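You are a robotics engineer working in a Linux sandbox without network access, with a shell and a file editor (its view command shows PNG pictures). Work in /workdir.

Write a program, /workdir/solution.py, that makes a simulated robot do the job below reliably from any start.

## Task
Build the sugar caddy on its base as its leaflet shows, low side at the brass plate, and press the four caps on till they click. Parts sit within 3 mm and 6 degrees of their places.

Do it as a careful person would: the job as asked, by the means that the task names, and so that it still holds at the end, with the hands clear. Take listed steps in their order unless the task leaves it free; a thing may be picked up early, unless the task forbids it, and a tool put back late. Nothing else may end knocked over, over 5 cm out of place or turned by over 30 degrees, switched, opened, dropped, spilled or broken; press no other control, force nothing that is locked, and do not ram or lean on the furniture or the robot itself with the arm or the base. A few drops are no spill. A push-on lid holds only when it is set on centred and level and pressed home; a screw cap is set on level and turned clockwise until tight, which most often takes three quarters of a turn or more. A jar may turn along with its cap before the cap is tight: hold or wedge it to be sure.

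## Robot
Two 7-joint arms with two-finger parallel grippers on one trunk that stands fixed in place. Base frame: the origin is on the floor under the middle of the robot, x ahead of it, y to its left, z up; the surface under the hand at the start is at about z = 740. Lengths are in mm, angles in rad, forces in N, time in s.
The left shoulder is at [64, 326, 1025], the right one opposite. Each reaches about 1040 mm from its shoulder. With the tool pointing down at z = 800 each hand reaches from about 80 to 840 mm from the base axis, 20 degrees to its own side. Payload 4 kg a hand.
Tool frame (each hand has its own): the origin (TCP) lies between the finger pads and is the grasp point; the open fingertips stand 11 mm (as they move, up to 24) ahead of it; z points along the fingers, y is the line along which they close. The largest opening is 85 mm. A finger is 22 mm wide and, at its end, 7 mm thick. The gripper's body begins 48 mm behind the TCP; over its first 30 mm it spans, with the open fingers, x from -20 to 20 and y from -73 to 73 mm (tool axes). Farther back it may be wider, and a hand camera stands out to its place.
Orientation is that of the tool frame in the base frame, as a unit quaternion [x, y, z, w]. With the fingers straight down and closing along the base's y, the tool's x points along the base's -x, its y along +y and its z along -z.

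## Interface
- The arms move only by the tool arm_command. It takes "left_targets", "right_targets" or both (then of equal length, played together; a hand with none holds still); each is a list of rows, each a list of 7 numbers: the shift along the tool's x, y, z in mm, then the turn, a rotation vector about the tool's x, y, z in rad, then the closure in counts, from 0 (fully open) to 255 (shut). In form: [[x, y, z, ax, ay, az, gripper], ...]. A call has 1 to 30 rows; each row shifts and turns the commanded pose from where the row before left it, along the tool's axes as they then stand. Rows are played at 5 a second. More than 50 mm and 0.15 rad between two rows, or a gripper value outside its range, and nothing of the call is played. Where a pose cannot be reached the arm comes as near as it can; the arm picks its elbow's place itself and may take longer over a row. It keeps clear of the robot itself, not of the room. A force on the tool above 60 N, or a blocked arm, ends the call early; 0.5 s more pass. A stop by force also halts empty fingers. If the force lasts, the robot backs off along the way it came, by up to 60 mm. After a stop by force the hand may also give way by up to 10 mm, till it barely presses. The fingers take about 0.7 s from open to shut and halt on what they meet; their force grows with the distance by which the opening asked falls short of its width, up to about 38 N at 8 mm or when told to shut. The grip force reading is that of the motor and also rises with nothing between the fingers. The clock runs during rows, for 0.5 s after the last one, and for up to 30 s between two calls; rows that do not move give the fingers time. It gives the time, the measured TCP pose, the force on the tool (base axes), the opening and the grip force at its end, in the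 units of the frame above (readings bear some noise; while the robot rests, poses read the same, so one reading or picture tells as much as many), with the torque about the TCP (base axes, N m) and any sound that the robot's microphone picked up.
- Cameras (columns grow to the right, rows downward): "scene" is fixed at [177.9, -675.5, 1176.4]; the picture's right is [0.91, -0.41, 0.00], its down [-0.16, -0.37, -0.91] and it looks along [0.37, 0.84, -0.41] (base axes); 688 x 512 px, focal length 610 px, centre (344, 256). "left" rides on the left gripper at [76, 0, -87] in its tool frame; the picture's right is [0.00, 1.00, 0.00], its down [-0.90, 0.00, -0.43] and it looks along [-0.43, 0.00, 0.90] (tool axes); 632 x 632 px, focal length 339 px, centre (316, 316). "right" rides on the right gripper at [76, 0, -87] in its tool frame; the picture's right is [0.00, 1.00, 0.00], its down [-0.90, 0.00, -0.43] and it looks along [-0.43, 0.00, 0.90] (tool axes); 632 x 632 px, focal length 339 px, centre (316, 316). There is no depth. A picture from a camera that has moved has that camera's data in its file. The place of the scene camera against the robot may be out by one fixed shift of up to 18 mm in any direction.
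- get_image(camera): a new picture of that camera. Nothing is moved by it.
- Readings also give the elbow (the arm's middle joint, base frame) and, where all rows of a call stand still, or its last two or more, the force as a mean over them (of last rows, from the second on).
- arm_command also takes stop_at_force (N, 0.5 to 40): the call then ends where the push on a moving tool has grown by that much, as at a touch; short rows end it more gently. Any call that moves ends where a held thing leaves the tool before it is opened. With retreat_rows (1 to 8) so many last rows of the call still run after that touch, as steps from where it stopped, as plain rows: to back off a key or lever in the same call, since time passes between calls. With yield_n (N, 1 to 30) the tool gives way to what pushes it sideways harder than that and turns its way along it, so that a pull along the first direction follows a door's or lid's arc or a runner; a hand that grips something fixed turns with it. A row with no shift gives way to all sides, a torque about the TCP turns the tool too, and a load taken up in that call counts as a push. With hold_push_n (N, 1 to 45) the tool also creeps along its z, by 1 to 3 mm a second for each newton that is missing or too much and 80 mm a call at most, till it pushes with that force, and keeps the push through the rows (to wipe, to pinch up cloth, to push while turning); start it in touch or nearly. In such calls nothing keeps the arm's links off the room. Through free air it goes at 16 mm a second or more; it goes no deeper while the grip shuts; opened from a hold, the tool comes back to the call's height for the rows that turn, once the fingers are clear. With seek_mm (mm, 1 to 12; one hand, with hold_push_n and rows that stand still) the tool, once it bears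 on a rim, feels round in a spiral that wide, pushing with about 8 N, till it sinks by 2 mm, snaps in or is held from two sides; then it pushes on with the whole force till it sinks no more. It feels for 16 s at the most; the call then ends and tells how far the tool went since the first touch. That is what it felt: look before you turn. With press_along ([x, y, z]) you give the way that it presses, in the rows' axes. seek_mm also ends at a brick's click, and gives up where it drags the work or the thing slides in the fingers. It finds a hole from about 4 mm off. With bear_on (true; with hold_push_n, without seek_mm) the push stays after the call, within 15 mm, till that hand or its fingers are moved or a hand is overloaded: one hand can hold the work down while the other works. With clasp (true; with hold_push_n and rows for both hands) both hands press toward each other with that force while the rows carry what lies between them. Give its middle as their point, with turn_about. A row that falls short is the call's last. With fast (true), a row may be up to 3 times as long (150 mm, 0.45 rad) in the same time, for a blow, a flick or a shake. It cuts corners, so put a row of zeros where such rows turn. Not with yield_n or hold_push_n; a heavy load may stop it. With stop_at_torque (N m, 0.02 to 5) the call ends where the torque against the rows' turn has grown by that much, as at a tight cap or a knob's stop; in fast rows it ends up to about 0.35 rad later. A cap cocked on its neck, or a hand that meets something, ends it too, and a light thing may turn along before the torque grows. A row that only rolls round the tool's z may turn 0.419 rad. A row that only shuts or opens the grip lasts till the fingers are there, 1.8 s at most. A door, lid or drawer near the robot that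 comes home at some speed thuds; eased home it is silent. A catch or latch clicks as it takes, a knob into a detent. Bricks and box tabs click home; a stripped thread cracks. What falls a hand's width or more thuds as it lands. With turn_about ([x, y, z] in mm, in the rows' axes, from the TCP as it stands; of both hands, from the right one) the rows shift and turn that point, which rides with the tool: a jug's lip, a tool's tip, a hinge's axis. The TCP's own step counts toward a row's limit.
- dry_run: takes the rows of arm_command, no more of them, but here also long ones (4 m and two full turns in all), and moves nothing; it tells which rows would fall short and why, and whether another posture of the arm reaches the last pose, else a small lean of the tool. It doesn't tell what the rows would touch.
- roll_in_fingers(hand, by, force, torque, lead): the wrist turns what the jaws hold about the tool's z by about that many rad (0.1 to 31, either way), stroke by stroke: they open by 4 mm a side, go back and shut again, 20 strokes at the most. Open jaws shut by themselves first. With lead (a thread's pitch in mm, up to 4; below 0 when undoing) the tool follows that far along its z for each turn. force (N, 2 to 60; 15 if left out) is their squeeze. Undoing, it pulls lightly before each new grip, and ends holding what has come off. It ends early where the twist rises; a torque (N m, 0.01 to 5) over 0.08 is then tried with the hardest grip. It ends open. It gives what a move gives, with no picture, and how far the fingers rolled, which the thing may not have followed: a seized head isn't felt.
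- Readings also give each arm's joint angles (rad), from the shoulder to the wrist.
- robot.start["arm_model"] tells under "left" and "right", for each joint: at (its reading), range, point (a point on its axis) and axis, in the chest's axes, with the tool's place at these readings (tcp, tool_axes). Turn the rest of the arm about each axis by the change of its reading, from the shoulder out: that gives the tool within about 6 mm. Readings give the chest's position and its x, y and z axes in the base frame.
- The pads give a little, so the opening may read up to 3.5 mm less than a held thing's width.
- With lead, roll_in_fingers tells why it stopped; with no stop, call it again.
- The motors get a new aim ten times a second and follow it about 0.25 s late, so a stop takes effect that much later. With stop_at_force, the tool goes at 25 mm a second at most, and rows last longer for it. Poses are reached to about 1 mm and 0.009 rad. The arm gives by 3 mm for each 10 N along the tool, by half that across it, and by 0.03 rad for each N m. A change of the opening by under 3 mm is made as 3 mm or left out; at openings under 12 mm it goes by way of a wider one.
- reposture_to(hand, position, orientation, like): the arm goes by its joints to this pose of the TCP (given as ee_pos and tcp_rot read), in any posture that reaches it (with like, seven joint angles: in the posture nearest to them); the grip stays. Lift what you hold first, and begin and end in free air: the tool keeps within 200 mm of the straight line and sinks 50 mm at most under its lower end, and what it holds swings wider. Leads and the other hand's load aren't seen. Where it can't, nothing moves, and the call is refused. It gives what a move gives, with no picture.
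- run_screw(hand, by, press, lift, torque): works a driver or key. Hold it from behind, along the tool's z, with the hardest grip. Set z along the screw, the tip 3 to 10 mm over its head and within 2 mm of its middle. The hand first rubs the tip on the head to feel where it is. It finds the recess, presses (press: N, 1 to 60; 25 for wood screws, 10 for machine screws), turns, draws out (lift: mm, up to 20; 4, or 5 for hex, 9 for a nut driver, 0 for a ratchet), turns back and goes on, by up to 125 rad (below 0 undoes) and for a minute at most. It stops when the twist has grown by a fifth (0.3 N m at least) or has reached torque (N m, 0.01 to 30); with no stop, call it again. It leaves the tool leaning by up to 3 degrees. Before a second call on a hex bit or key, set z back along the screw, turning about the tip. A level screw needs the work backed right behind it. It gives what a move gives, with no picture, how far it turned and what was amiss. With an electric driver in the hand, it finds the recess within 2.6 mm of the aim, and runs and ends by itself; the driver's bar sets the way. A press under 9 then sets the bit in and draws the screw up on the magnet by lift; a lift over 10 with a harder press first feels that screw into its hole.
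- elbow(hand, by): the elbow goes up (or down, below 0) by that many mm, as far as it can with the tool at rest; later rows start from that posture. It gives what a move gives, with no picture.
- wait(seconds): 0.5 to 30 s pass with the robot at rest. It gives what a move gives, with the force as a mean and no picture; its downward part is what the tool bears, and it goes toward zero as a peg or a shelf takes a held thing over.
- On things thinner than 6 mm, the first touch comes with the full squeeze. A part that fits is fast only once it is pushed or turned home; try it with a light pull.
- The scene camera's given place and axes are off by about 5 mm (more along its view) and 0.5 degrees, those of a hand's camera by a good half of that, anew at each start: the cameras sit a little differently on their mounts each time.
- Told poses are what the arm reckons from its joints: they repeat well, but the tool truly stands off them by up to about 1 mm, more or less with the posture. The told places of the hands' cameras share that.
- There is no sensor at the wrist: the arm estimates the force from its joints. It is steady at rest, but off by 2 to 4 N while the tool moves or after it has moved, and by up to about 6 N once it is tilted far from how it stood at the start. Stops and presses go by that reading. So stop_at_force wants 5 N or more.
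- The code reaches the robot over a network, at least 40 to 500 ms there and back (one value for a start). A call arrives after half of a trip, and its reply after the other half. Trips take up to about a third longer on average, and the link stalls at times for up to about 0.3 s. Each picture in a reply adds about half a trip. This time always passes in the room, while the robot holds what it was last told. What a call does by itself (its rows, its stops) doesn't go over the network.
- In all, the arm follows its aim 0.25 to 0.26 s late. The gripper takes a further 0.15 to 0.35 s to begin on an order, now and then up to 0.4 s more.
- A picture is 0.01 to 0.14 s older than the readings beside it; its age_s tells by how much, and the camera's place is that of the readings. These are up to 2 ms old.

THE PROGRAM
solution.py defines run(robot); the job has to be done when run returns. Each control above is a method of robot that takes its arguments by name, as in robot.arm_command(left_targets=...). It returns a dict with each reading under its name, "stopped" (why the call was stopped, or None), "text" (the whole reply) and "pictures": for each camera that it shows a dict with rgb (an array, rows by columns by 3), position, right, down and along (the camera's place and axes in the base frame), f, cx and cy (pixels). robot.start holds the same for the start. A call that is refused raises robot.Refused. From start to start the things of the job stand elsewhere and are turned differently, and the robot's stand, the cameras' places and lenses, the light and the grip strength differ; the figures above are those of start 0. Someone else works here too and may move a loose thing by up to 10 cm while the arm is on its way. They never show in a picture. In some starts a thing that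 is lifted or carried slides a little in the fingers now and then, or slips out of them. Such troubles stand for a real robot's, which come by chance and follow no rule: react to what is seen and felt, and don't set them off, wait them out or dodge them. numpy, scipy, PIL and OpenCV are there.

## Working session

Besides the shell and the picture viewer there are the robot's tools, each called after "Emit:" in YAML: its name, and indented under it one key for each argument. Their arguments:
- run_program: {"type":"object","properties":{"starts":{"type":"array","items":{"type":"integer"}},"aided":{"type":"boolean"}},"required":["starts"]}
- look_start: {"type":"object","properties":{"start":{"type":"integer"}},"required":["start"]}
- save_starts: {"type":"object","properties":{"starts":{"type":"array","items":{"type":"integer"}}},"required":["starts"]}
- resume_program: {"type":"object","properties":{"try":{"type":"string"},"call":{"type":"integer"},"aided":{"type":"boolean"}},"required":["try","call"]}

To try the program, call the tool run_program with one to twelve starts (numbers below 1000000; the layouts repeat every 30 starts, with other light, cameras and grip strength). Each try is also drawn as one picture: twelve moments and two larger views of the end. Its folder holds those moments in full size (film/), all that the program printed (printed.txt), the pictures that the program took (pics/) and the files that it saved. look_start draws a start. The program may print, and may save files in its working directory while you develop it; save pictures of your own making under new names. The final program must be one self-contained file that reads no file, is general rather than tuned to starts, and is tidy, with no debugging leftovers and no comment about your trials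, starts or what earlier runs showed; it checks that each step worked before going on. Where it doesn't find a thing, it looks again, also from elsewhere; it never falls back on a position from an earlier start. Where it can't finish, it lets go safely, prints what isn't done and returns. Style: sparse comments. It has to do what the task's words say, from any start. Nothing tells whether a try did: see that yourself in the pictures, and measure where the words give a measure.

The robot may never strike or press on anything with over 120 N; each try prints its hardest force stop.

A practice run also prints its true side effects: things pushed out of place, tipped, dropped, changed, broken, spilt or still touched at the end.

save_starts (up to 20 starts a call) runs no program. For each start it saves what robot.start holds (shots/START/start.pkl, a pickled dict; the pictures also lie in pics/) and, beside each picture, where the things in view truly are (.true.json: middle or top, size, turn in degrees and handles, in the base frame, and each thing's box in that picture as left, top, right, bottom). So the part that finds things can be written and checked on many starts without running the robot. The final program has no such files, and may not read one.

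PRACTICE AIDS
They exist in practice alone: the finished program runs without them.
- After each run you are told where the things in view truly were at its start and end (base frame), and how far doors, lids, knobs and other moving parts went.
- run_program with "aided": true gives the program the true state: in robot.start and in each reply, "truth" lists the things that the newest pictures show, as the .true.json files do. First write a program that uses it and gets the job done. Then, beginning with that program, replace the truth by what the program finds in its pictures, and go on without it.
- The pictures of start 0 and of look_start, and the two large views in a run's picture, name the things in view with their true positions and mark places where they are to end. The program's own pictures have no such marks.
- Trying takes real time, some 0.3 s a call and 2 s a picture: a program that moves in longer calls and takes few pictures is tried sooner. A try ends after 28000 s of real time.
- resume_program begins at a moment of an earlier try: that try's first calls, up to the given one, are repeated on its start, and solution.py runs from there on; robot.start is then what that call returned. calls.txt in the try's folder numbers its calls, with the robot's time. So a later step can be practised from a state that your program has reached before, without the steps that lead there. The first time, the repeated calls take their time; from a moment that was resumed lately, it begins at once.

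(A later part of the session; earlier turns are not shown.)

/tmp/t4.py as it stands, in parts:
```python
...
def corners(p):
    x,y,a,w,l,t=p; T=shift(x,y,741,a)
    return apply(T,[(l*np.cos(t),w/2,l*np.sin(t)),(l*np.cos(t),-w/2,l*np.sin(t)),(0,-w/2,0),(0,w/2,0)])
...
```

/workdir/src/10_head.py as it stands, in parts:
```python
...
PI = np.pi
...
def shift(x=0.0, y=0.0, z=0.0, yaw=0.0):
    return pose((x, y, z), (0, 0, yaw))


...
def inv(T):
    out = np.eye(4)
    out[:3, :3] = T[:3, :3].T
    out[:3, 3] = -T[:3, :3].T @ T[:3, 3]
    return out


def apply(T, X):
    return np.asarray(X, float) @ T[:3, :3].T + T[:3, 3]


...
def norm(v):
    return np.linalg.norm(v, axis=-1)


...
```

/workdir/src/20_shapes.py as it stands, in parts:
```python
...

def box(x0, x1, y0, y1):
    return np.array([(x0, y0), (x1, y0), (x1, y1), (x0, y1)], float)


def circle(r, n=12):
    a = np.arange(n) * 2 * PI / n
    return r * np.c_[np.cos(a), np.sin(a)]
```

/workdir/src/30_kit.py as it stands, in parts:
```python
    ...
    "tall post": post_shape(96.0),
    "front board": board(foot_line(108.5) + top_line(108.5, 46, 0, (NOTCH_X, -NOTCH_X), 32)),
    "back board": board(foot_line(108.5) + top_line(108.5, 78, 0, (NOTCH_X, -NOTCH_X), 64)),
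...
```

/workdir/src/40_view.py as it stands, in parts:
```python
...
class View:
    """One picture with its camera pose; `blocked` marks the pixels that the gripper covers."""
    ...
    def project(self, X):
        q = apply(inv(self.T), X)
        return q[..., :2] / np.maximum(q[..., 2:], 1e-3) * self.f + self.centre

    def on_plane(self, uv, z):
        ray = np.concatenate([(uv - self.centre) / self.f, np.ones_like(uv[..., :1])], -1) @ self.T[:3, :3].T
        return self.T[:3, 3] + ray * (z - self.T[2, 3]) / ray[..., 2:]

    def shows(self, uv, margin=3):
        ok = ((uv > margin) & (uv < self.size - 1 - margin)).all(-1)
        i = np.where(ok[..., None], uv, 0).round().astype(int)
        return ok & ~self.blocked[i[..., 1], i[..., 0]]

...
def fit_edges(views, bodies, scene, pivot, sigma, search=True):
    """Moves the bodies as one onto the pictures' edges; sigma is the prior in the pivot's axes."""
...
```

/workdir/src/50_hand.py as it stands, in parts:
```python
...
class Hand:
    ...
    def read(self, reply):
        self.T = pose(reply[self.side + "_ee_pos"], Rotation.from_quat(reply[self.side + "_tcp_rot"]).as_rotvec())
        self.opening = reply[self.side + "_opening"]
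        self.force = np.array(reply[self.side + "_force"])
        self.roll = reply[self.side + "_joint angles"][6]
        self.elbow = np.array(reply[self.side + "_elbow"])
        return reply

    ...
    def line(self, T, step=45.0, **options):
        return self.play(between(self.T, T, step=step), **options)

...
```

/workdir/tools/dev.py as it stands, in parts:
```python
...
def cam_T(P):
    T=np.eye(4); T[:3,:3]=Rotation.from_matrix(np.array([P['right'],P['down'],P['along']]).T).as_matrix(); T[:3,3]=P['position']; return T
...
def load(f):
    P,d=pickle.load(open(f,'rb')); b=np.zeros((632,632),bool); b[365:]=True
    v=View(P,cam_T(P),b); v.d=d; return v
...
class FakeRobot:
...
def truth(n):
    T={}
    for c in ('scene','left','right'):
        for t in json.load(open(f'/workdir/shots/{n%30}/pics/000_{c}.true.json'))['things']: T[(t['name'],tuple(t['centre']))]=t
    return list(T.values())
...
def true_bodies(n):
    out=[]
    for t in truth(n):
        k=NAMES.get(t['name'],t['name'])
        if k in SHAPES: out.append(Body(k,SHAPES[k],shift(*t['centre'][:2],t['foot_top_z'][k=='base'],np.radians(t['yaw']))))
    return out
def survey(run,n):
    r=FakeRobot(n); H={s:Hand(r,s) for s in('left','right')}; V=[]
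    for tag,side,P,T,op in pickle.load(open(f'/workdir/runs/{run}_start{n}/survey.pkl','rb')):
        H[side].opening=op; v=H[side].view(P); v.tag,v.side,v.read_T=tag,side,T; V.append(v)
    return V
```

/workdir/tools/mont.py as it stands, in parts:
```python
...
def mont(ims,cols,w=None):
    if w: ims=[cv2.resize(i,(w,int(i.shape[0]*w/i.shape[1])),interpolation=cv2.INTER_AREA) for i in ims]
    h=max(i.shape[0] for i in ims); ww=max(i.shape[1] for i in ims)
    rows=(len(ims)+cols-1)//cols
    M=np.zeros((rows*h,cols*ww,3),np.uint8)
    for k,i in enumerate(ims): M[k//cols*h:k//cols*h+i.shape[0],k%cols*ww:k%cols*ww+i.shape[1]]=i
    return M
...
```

View /workdir/start0/pics/000_scene.png

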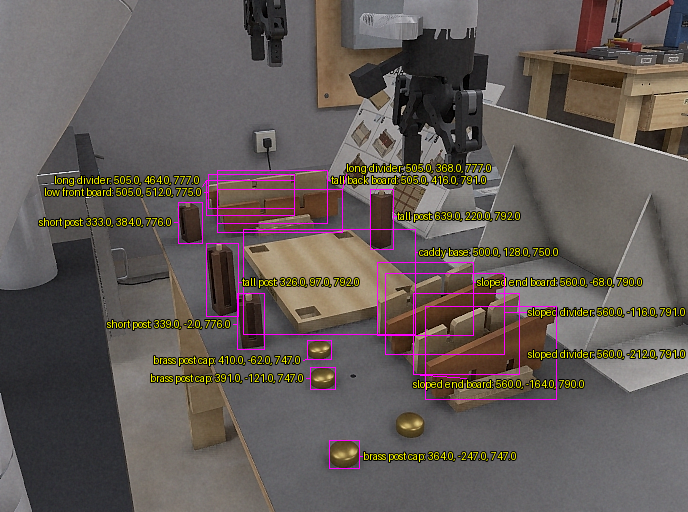

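```bash
cd /workdir && ls view runs/008_start0 runs/008_start0/pics runs/005_start1 && cat tools/mont.py && cat runs/008_start0/printed.txt && python3 -c "
exec(open('tools/dev.py').read())
for t in truth(0): print(t)
V=survey('008',0)
ims=[np.ascontiguousarray(v.rgb[:,:,::-1]) for v in V]
cv2.imwrite('view/a.png',mont([cv2.resize(i,None,fx=.6,fy=.6,interpolation=cv2.INTER_AREA) for i in ims],5))
print([(v.tag,v.side) for v in V])
"
```

```text
runs/005_start1:
base_top.pkl
calls.txt
cap_side.pkl
cap_top.pkl
film
film.png
pics
plate.pkl
printed.txt
rack_side0.pkl
rack_side1.pkl
rack_side2.pkl
rack_top.pkl
rrack_side0.pkl
rrack_side1.pkl
rrack_top.pkl
short_top.pkl
sock0.pkl
sock1.pkl
solution.py
tall_side.pkl
tall_top.pkl

runs/008_start0:
calls.txt
film
film.png
pics
printed.txt
solution.py
survey.pkl

runs/008_start0/pics:
000_left.json
000_left.png
000_right.json
000_right.png
000_scene.json
000_scene.png
005_left.json
005_left.png
010_right.json
010_right.png
013_left.json
013_left.png
016_left.json
016_left.png
020_left.json
020_left.png
023_left.json
023_left.png
027_left.json
027_left.png
030_left.json
030_left.png
036_right.json
036_right.png
040_right.json
040_right.png
043_right.json
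043_right.png
046_right.json
046_right.png
050_right.json
050_right.png
053_right.json
053_right.png

view:
a.png
b.png
scenes0.png
scenes1.png
import sys,cv2,numpy as np,pickle
def mont(ims,cols,w=None):
    if w: ims=[cv2.resize(i,(w,int(i.shape[0]*w/i.shape[1])),interpolation=cv2.INTER_AREA) for i in ims]
    h=max(i.shape[0] for i in ims); ww=max(i.shape[1] for i in ims)
    rows=(len(ims)+cols-1)//cols
    M=np.zeros((rows*h,cols*ww,3),np.uint8)
    for k,i in enumerate(ims): M[k//cols*h:k//cols*h+i.shape[0],k%cols*ww:k%cols*ww+i.shape[1]]=i
    return M
if __name__=='__main__':
    for part in range(2):
        ims=[]
        for s in range(part*15,part*15+15):
            d=pickle.load(open(f'shots/{s}/start.pkl','rb'))
            i=np.ascontiguousarray(d['pictures']['scene']['rgb'][:,:,::-1]); cv2.putText(i,str(s),(10,40),0,1.4,(0,255,255),3); ims.append(i)
        cv2.imwrite(f'view/scenes{part}.png',mont(ims,4,480))
left [ 420.  404. 1063.] turn 4.71 err [0.    0.1   0.1   0.    0.003 0.   ] q7 -1.44 pred -1.36 bend 1.35 pred 1.35 d 504 None 8.5
right [ 420. -404. 1063.] turn -4.71 err [-0.2  0.4  0.6 -0.   0.  -0. ] q7 -1.31 pred -1.38 bend 1.35 pred 1.35 d 505 None 17.3
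left [ 480.  164. 1063.] turn 0.00 err [-0.7   -0.2   -0.6   -0.     0.003  0.003] q7 -2.23 pred -1.94 bend 1.46 pred 1.41 d 566 None 19.8
  no reach 0.002828846768148985
  no reach -6.280356460411437
left [290. 106. 923.] turn 0.00 err [-1.960e-01  1.100e+00 -1.459e+00  0.000e+00 -8.000e-03 -1.000e-03] q7 -3.06 pred -2.51 bend 1.18 pred 0.99 d 405 None 22.9
left [500. 116. 963.] turn -0.00 err [-1.034 -0.4    0.74   0.003  0.    -0.003] q7 -2.65 pred -2.15 bend 1.51 pred 1.26 d 562 None 25.2
left [488. 128. 963.] turn -1.57 err [ 0.88  -0.5    0.119  0.002  0.002  0.006] q7 -1.33 pred -0.53 bend 1.45 pred 0.94 d 491 None 28.8
left [500. 140. 963.] turn -1.56 err [ 0.559  0.1   -0.435  0.002  0.004 -0.003] q7 0.26 pred 1.34 bend 1.70 pred 1.07 d 519 None 32.4
left [ 330.  540. 1060.] turn 2.17 err [-5.26e-01 -1.17e-01 -1.20e+00  6.00e-03  2.00e-03 -1.00e-03] q7 -0.83 pred 0.08 bend 1.68 pred 1.33 d 485 None 37.5
right [ 480. -164. 1063.] turn 0.00 err [-0.7   -0.2   -0.3    0.     0.003 -0.003] q7 -1.90 pred -1.96 bend 1.42 pred 1.42 d 571 None 39.9
right [ 400.   76. 1063.] turn -0.00 err [ 0.     0.    -0.6   -0.001 -0.004  0.001] q7 -2.40 pred -2.45 bend 1.53 pred 1.53 d 637 None 42.5
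right [290. 150. 923.] turn 0.00 err [ 0.623 -0.3    0.485  0.004 -0.001  0.   ] q7 -2.69 pred -2.75 bend 1.34 pred 1.36 d 614 None 44.9
right [500. 140. 963.] turn -0.00 err [ 0.509 -0.5    0.569 -0.003  0.003 -0.003] q7 -2.38 pred -2.42 bend 1.81 pred 1.83 d 724 None 47.2
right [488. 128. 963.] turn 1.57 err [-0.915 -1.2   -0.051 -0.     0.002 -0.   ] q7 -0.97 pred -0.91 bend 1.29 pred 1.28 d 647 None 50.9
right [500. 116. 963.] turn 1.57 err [ 0.203  0.7   -0.084  0.001  0.004  0.003] q7 0.61 pred 0.85 bend 1.29 pred 1.27 d 645 None 54.5
right [ 330. -540. 1060.] turn -2.17 err [-9.34e-01  7.60e-01 -2.30e+00 -2.00e-03  1.00e-03  1.00e-03] q7 0.08 pred 0.05 bend 1.34 pred 1.33 d 483 None 59.6
{'name': 'caddy base', 'centre': [500.0, 128.0, 750.0], 'size': [280.0, 200.0, 20.0], 'yaw': -90.0, 'tilt': 0, 'foot_top_z': [740.0, 760.0], 'box': [405, 75, 632, 313]}
{'name': 'short post', 'centre': [333.0, 384.0, 776.0], 'size': [28.0, 28.0, 72.0], 'yaw': 105.0, 'tilt': 0, 'foot_top_z': [740.0, 812.0]}
{'name': 'short post', 'centre': [339.0, -2.0, 776.0], 'size': [28.0, 28.0, 72.0], 'yaw': 170.0, 'tilt': 0, 'foot_top_z': [740.0, 812.0], 'box': [435, 0, 476, 8]}
{'name': 'tall post', 'centre': [639.0, 220.0, 792.0], 'size': [28.0, 28.0, 104.0], 'yaw': 18.0, 'tilt': 0, 'foot_top_z': [740.0, 844.0], 'box': [595, 324, 632, 377]}
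{'name': 'tall post', 'centre': [326.0, 97.0, 792.0], 'size': [28.0, 28.0, 104.0], 'yaw': -170.0, 'tilt': 0, 'foot_top_z': [740.0, 844.0]}
{'name': 'low front board', 'centre': [505.0, 512.0, 775.0], 'size': [217.0, 9.0, 46.0], 'yaw': 0.0, 'tilt': 0, 'foot_top_z': [752.0, 798.0]}
{'name': 'tall back board', 'centre': [505.0, 416.0, 791.0], 'size': [217.0, 9.0, 78.0], 'yaw': 0.0, 'tilt': 0, 'foot_top_z': [752.0, 830.0]}
{'name': 'long divider', 'centre': [505.0, 464.0, 777.0], 'size': [245.0, 9.0, 50.0], 'yaw': 0.0, 'tilt': 0, 'foot_top_z': [752.0, 802.0]}
{'name': 'long divider', 'centre': [505.0, 368.0, 777.0], 'size': [245.0, 9.0, 50.0], 'yaw': 0.0, 'tilt': 0, 'foot_top_z': [752.0, 802.0]}
{'name': 'sloped end board', 'centre': [560.0, -68.0, 790.0], 'size': [137.0, 9.0, 76.0], 'yaw': 0.0, 'tilt': 0, 'foot_top_z': [752.0, 828.0], 'box': [348, 200, 371, 376]}
{'name': 'sloped end board', 'centre': [560.0, -164.0, 790.0], 'size': [137.0, 9.0, 76.0], 'yaw': 0.0, 'tilt': 0, 'foot_top_z': [752.0, 828.0], 'box': [235, 200, 266, 375]}
{'name': 'sloped divider', 'centre': [560.0, -116.0, 791.0], 'size': [165.0, 9.0, 78.0], 'yaw': 0.0, 'tilt': 0, 'foot_top_z': [752.0, 831.0], 'box': [297, 186, 311, 390]}
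{'name': 'sloped divider', 'centre': [560.0, -212.0, 791.0], 'size': [165.0, 9.0, 78.0], 'yaw': 0.0, 'tilt': 0, 'foot_top_z': [752.0, 831.0], 'box': [171, 186, 222, 390]}
{'name': 'brass post cap', 'centre': [391.0, -121.0, 747.0], 'size': [30.0, 30.0, 14.0], 'yaw': -102.0, 'tilt': 0, 'foot_top_z': [740.0, 754.0], 'box': [278, 41, 317, 90]}
{'name': 'brass post cap', 'centre': [364.0, -247.0, 747.0], 'size': [30.0, 30.0, 14.0], 'yaw': -174.0, 'tilt': 0, 'foot_top_z': [740.0, 754.0], 'box': [107, 0, 153, 49]}
{'name': 'brass post cap', 'centre': [410.0, -62.0, 747.0], 'size': [30.0, 30.0, 14.0], 'yaw': -23.0, 'tilt': 0, 'foot_top_z': [740.0, 754.0], 'box': [351, 70, 390, 116]}
[('s', 'left'), ('s', 'right'), ('s', 'left'), ('s', 'left'), ('plate', 'left'), ('c', 'left'), ('c', 'left'), ('c', 'left'), ('s', 'right'), ('s', 'right'), ('plate', 'right'), ('c', 'right'), ('c', 'right'), ('c', 'right')]
```

View /workdir/view/a.png

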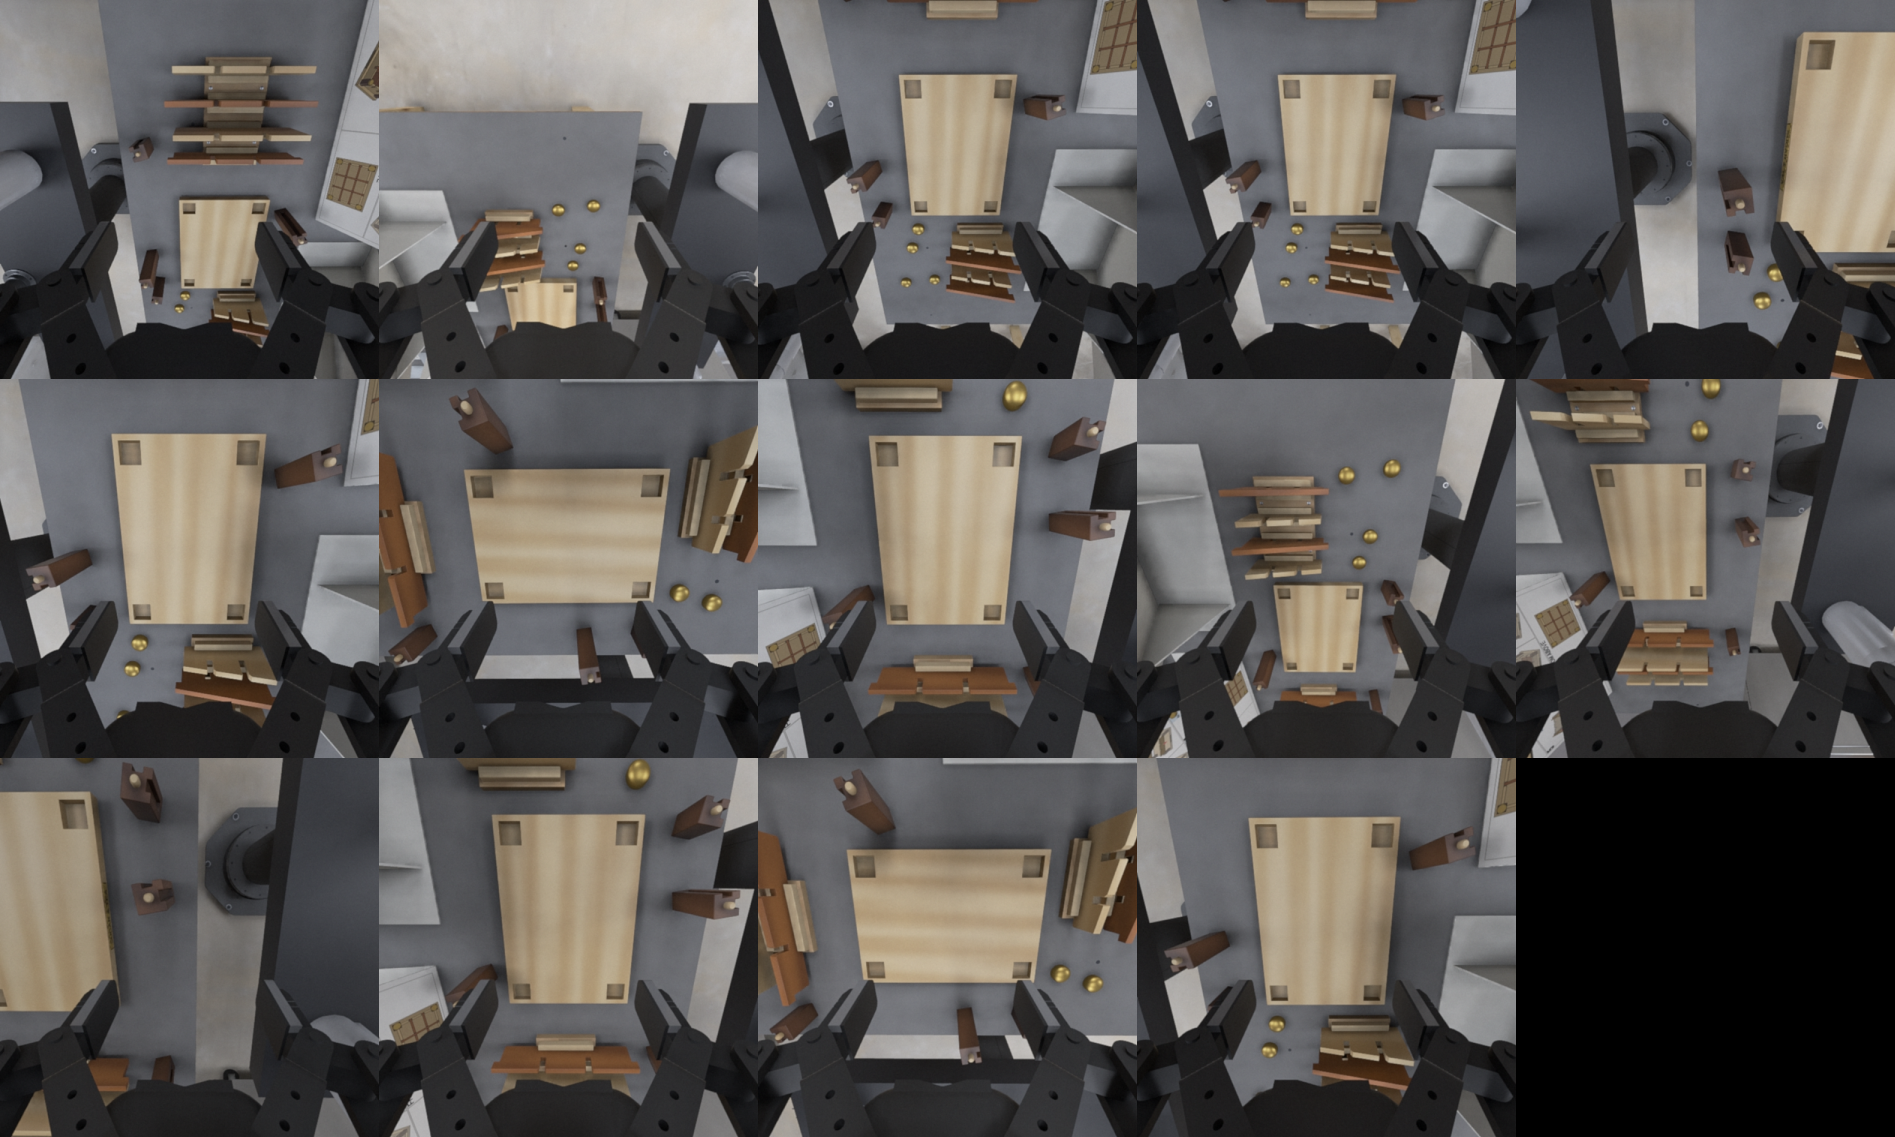

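```bash
cd /workdir && python3 -c "
exec(open('tools/dev.py').read())
ims=[]
for n in (3,7,16):
  V=survey('008',n)
  ims+=[np.ascontiguousarray(v.rgb[:,:,::-1]) for v in V if v.tag in('s','plate')][:5]
cv2.imwrite('view/b.png',mont([cv2.resize(i,None,fx=.6,fy=.6,interpolation=cv2.INTER_AREA) for i in ims],5))
"
```

```text
(no output)
```

View /workdir/view/b.png

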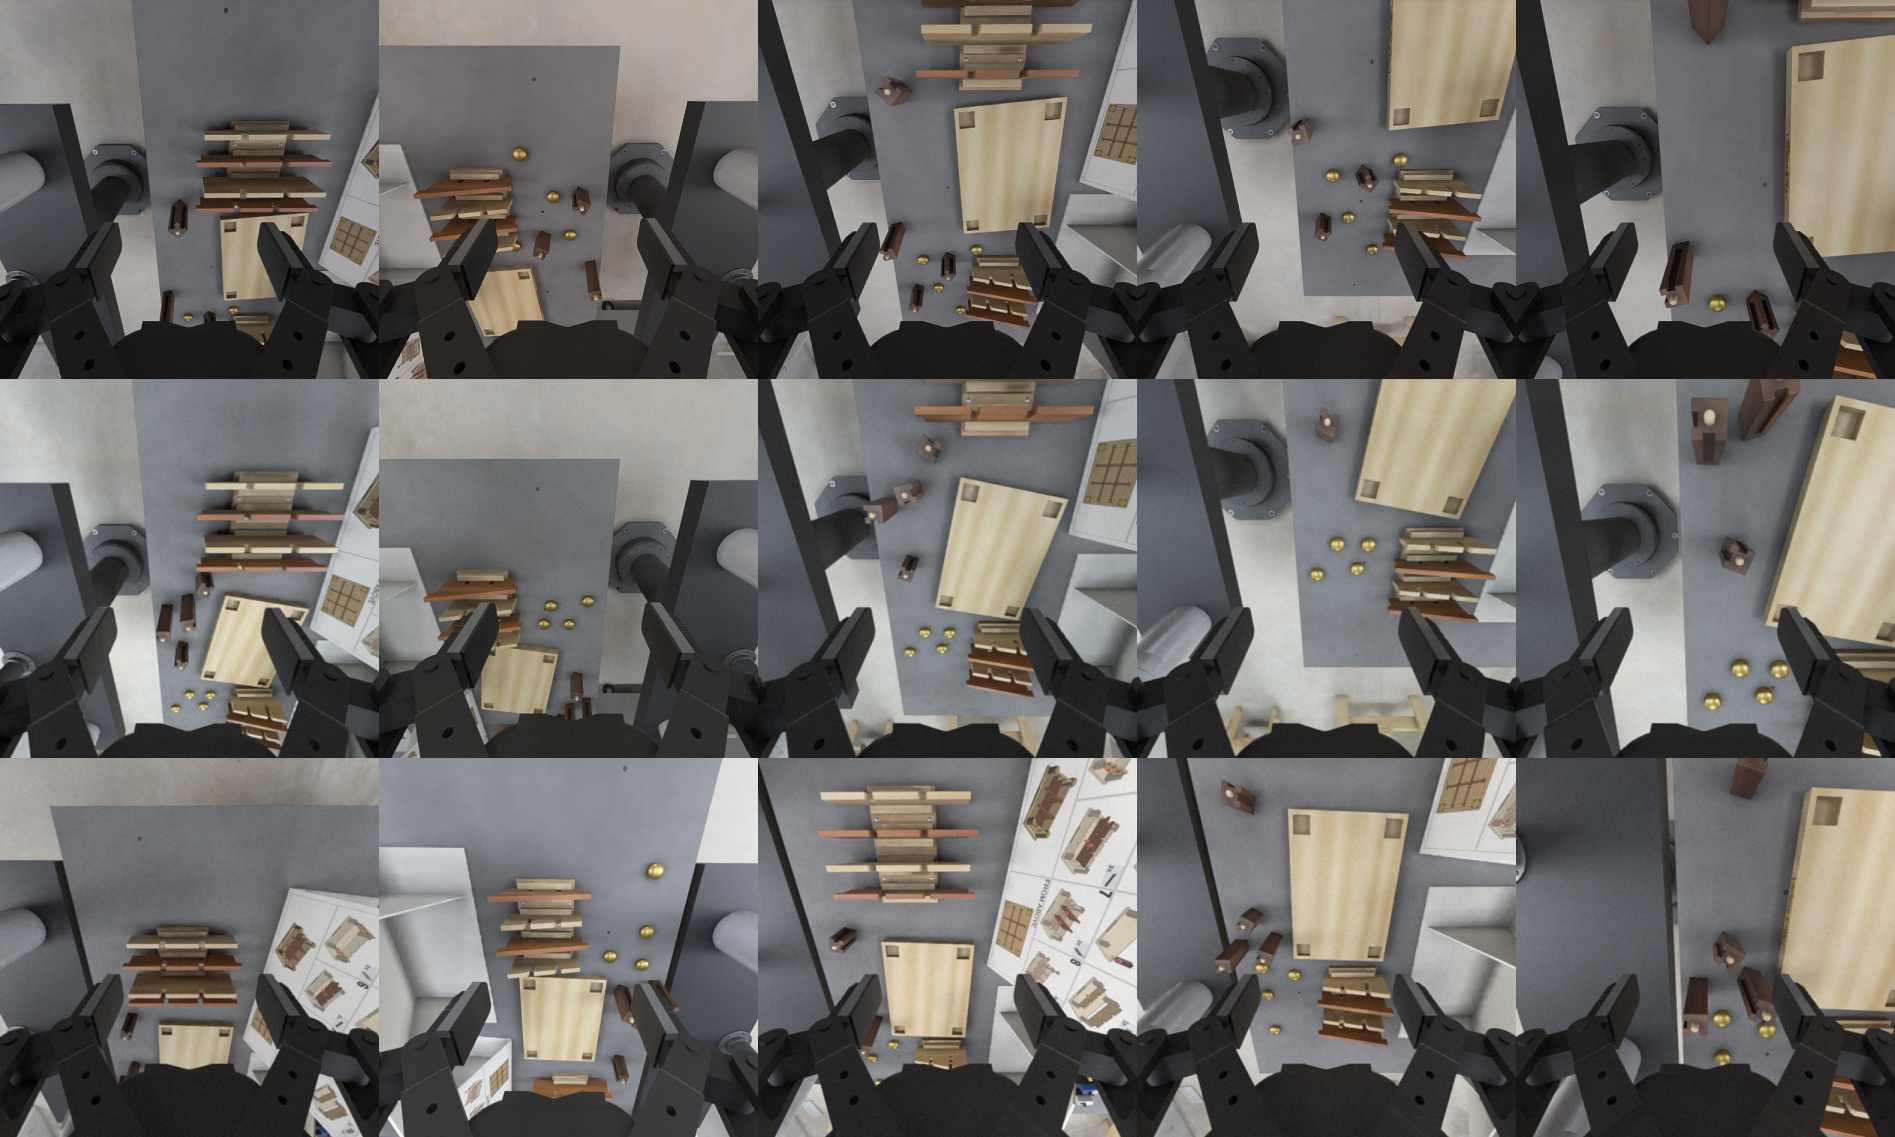

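```bash
cd /workdir && python3 -c "
exec(open('tools/dev.py').read())
ims=[]
caps=[t for t in truth(1) if 'cap' in t['name']]
print([c['centre'] for c in caps])
for f in ('cap_top','cap_side'):
    v=load('runs/005_start1/%s.pkl'%f)
    print(v.T[:3,3],v.T[:3,2])
    c=min(caps,key=lambda c:norm(np.array(c['centre'])-v.T[:3,3]-v.T[:3,2]*120))
    u=v.project(np.array(c['centre'])).round().astype(int); print(u, norm(np.array(c['centre'])-v.T[:3,3]))
    im=v.rgb[max(u[1]-70,0):u[1]+70,u[0]-70:u[0]+70,::-1]
    ims.append(cv2.resize(np.ascontiguousarray((255*(im/255.)**.7).astype(np.uint8)),None,fx=4,fy=4,interpolation=cv2.INTER_CUBIC))
v=load('runs/005_start1/rack_side0.pkl'); ims.append(v.rgb[:560,:,::-1].copy())
v=load('runs/005_start1/rack_top.pkl'); ims.append(v.rgb[:560,:,::-1].copy())
cv2.imwrite('view/a.png',mont(ims,2))
"
```

```text
[[302.0, 89.0, 747.0], [319.0, -232.0, 747.0], [269.0, 22.0, 747.0]]
[ 332.2 -220.6  913.5] [ 0.238 -0.049 -0.97 ]
[298 204] 167.41102114257592
[ 209.4 -207.6  956.5] [ 0.74  -0.09  -0.667]
[304 191] 237.69259559355228
```

View /workdir/view/a.png

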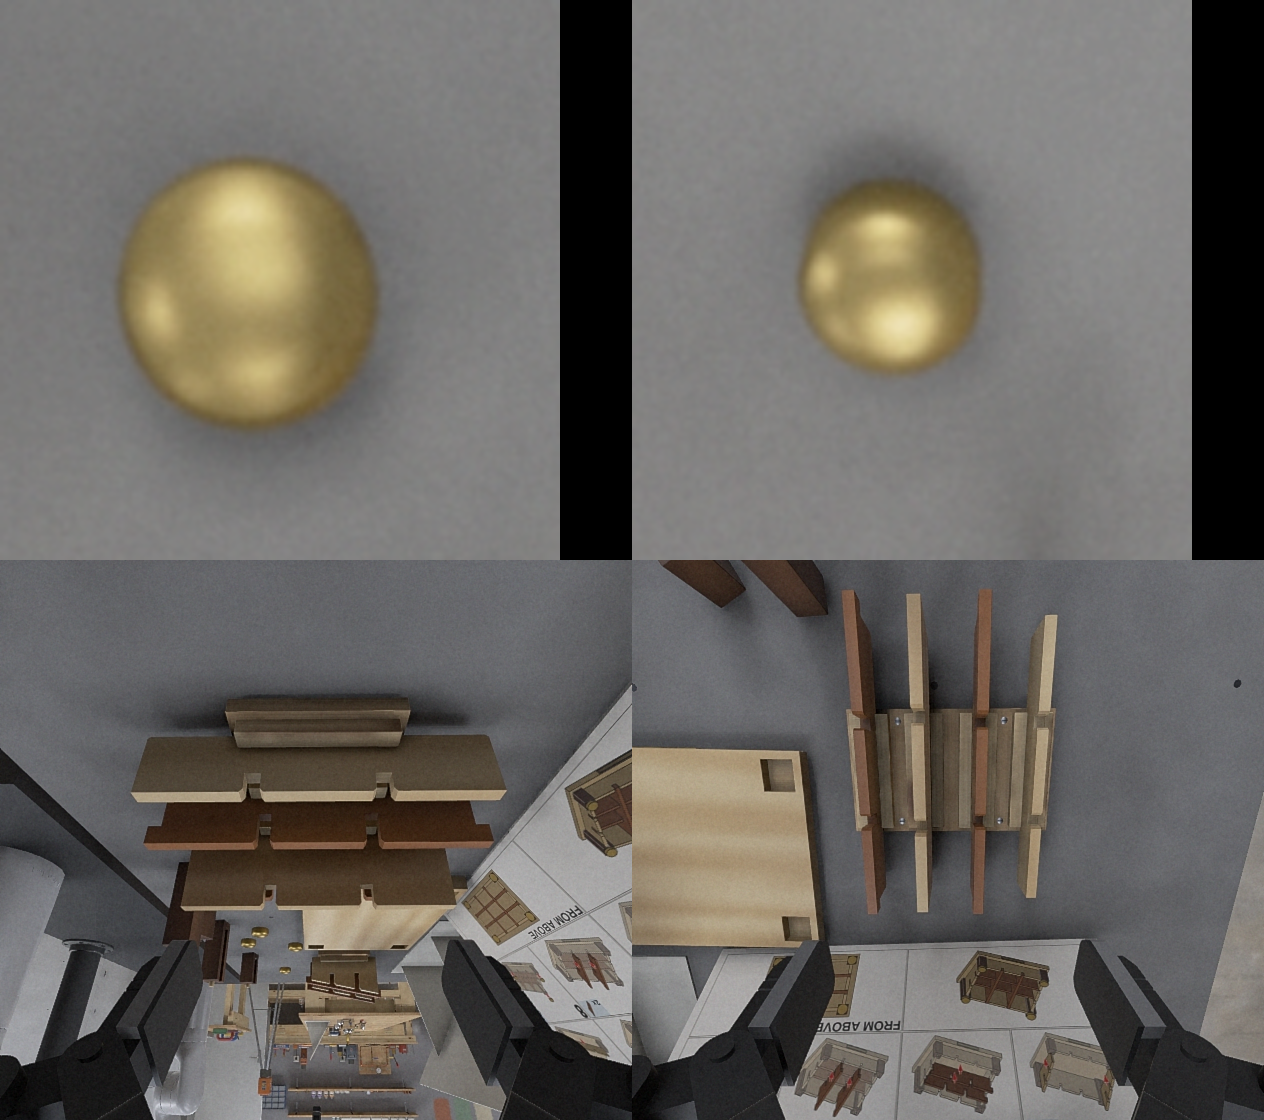

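```bash
cd /workdir && python3 - <<'E'
import re
s=open('src/20_shapes.py').read()
s=s.replace('''def box(x0''','''class Turned(Shape):
    """A convex solid of revolution, given as (radius, height) pairs; its only edge is its silhouette."""

    def __init__(self, profile):
        radius, height = np.max(profile, axis=0)
        super().__init__([], plain=[([circle(radius - 1.5, 16)], 1, height - 2)])
        self.corners = np.vstack([np.c_[circle(r, 120), np.full(120, z)] for r, z in profile])
        self.low, self.high = self.corners.min(0), self.corners.max(0)

    def outline(self, eye):
        ahead = (self.low + self.high) / 2 - eye
        ahead /= norm(ahead)
        u = np.cross(ahead, (0.79, 0.53, 0.31))
        across = np.array([u, np.cross(ahead, u)]) / norm(u)
        rays, out = self.corners - eye, circle(1, 60) @ across
        outermost = (rays @ out.T / (rays @ ahead)[:, None]).argmax(0)
        return self.corners[outermost], np.cross(ahead, out), out


def box(x0''')
open('src/20_shapes.py','w').write(s)
s=open('src/30_kit.py').read()
s=s.replace('''    "front board"''','''    "cap": Turned([(14.4, 0), (15, 0.8), (15, 11), (12.5, 14)]),
    "front board"''')
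open('src/30_kit.py','w').write(s)
E
cat > /tmp/t8.py <<'E'
exec(open('tools/dev.py').read())
import matplotlib; matplotlib.use('Agg')
E
python3 /tmp/t8.py 2>&1 | tail -1
cat > /tmp/t8.py <<'E'
exec(open('tools/dev.py').read())
def norml(v):
    uv=np.stack(np.meshgrid(np.arange(0,632,6),np.arange(0,632,6)),-1).reshape(-1,2).astype(float)
    X=v.on_plane(uv,740); ok=v.shows(uv)&(X[:,0]>280)&(X[:,0]<640)&(abs(X[:,1])<600)
    c=v.read(uv[ok]); w=(c[:,0]-c[:,2])/(c[:,0]+c[:,2]+10)
    ref=np.median(c[w<np.percentile(w,20)+.03],0)
    return v.smooth/ref,ref
cols={'base':(0,255,255),'short post':(255,0,0),'tall post':(255,0,0),'cap':(0,255,0),'long divider':(0,0,255),'sloped divider':(0,0,255)}
ims=[]
for n in (0,3,7,16):
    B=true_bodies(n); P=np.zeros((400,400,3),np.uint8); Q=P.copy()
    for v in survey('008',n):
        if v.tag!='s': continue
        c,ref=norml(v); print(n,v.side,ref.round(),end=' ')
        lab=np.full((632,632),-1,np.int32)
        for i in np.argsort([-norm(b.T[:3,3]-v.T[:3,3])-1e4*(b.name=='base') for b in B]):
            m=np.zeros((632,632),np.uint8); cv2.fillConvexPoly(m,cv2.convexHull(v.project(apply(B[i].T,B[i].shape.corners)).round().astype(np.int32)),1)
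            lab[m>0]=-2; lab[cv2.erode(m,np.ones((9,9),np.uint8))>0]=i
        lab[v.blocked]=-2
        e=.08; r,g,b=(c[...,k]+e for k in range(3))
        yl=np.log(g/b); rd=np.log(r/g); br=np.log(c.mean(-1)+e)
        for i in range(-1,len(B)):
            ii=np.argwhere(lab==i); ii=ii[np.random.permutation(len(ii))[:(1500 if i<0 else 150)]]
            col=(128,128,128) if i<0 else cols.get(B[i].name,(255,0,255))
            for y,x in ii:
                P[int(np.clip(320-rd[y,x]*350,0,399)),int(np.clip(80+yl[y,x]*250,0,399))]=col
                Q[int(np.clip(200-br[y,x]*120,0,399)),int(np.clip(80+(yl[y,x]+rd[y,x])*250,0,399))]=col
    for k in range(-2,13):
        cv2.line(P,(80+25*k,395),(80+25*k,399-10*(k%5==0)),(255,255,255)); cv2.line(P,(0,320-35*k),(4+6*(k%5==0),320-35*k),(255,255,255))
        cv2.line(Q,(80+25*k,395),(80+25*k,399-10*(k%5==0)),(255,255,255)); cv2.line(Q,(0,380-60*k),(4,380-60*k),(255,255,255))
    ims.append(np.vstack([P,Q])); print()
cv2.imwrite('view/a.png',mont(ims,4))
E
python3 /tmp/t8.py
```

```text
ModuleNotFoundError: No module named 'matplotlib'
0 left [ 98. 100. 106.] 0 right [118. 119. 124.] 0 left [102. 103. 109.] 0 left [102. 104. 110.] 0 right [106. 107. 111.] 0 right [ 99.  99. 103.] 
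3 left [ 98.  98. 103.] 3 right [109. 105. 105.] 3 left [104. 105. 110.] 3 left [109. 109. 114.] 3 right [97. 93. 94.] 3 right [96. 93. 93.] 
7 left [120. 125. 130.] 7 right [108. 110. 112.] 7 left [114. 119. 124.] 7 left [123. 128. 133.] 7 right [112. 114. 117.] 7 right [112. 114. 116.] 
16 left [109. 110. 114.] 16 right [137. 140. 149.] 16 left [119. 120. 123.] 16 left [119. 120. 124.] 16 right [113. 115. 122.] 16 right [118. 121. 127.] 
```

View /workdir/view/a.png

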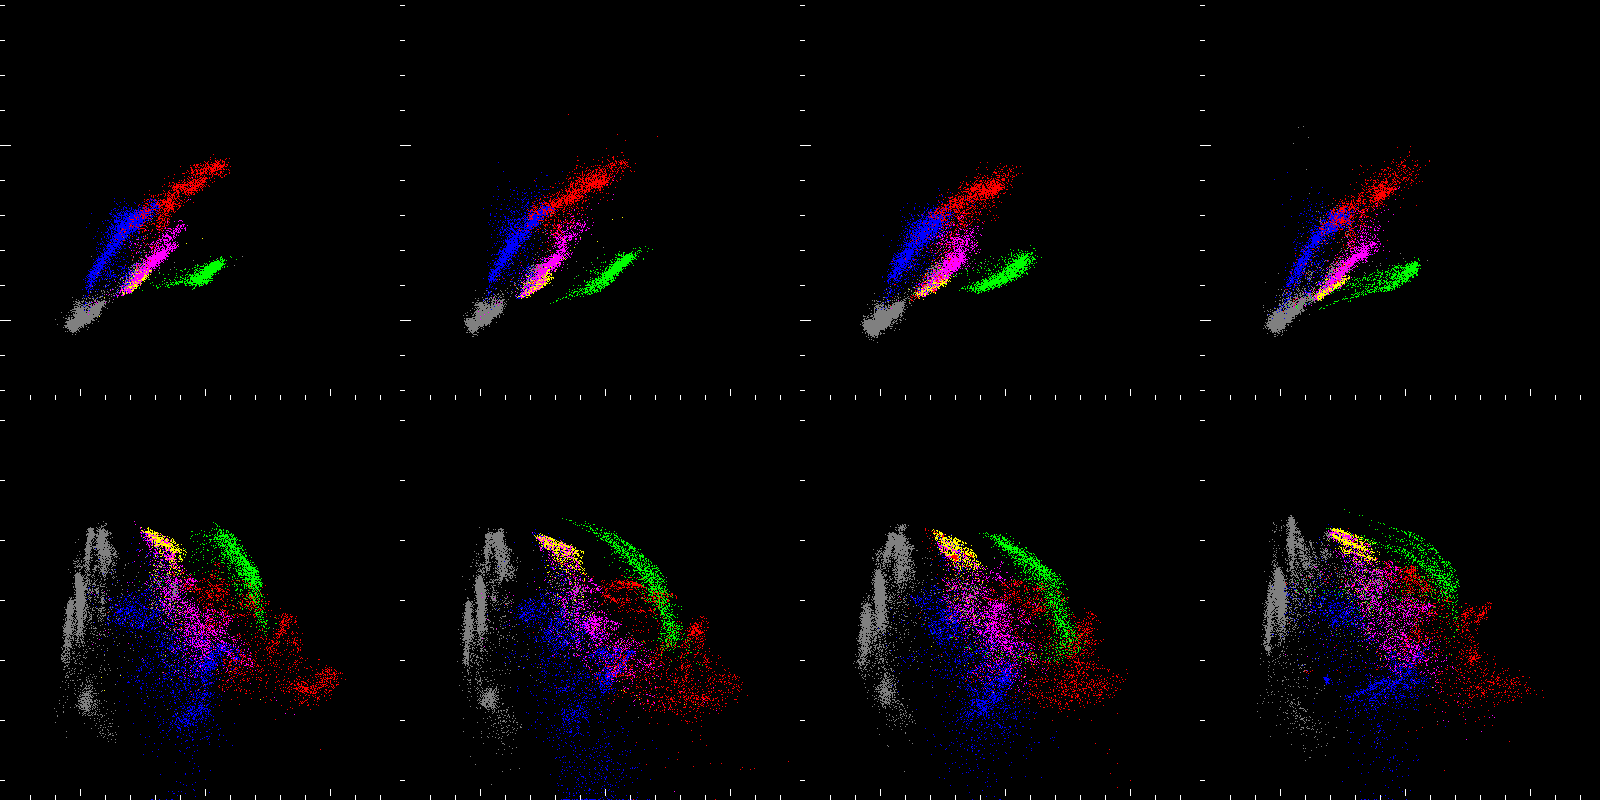

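```bash
cd /workdir && cat > /tmp/t9.py <<'E'
exec(open('tools/dev.py').read())
ims=[]
def strip(v,T):
    g=np.stack(np.meshgrid(np.arange(-140,140,.5),[-100.],np.arange(5,-25,-.5),indexing='ij'),-1)[:,0].transpose(1,0,2)
    im=v.read(v.project(apply(T,g)))[...,::-1]
    return np.ascontiguousarray((255*(im/255)**.6).astype(np.uint8))
for n in (0,3,7,16,1):
    B=true_bodies(n); 
    V=[v for v in survey('008',n) if v.tag=='plate'] if n!=1 else [load('runs/005_start1/plate.pkl')]
    P=FakeRobot(n).start['pictures']['scene']; V.append(View(P,cam_T(P)))
    for v in V:
        B=true_bodies(n);b=B[0]; 
        f=fit_edges([v],[b],B,b.T.copy(),[8,8,8,.005,.005,.02])
        T=b.T if b.T[0,1]>0 else b.T@shift(yaw=PI)
        im=strip(v,T); e=apply(inv(T),v.T[:3,3]); cv2.putText(im,'%d %s'%(n,e.round()),(0,10),0,.4,(255,0,0)); ims.append(im)
cv2.imwrite('view/a.png',mont(ims,2))
E
python3 /tmp/t9.py
```

```text
(no output)
```

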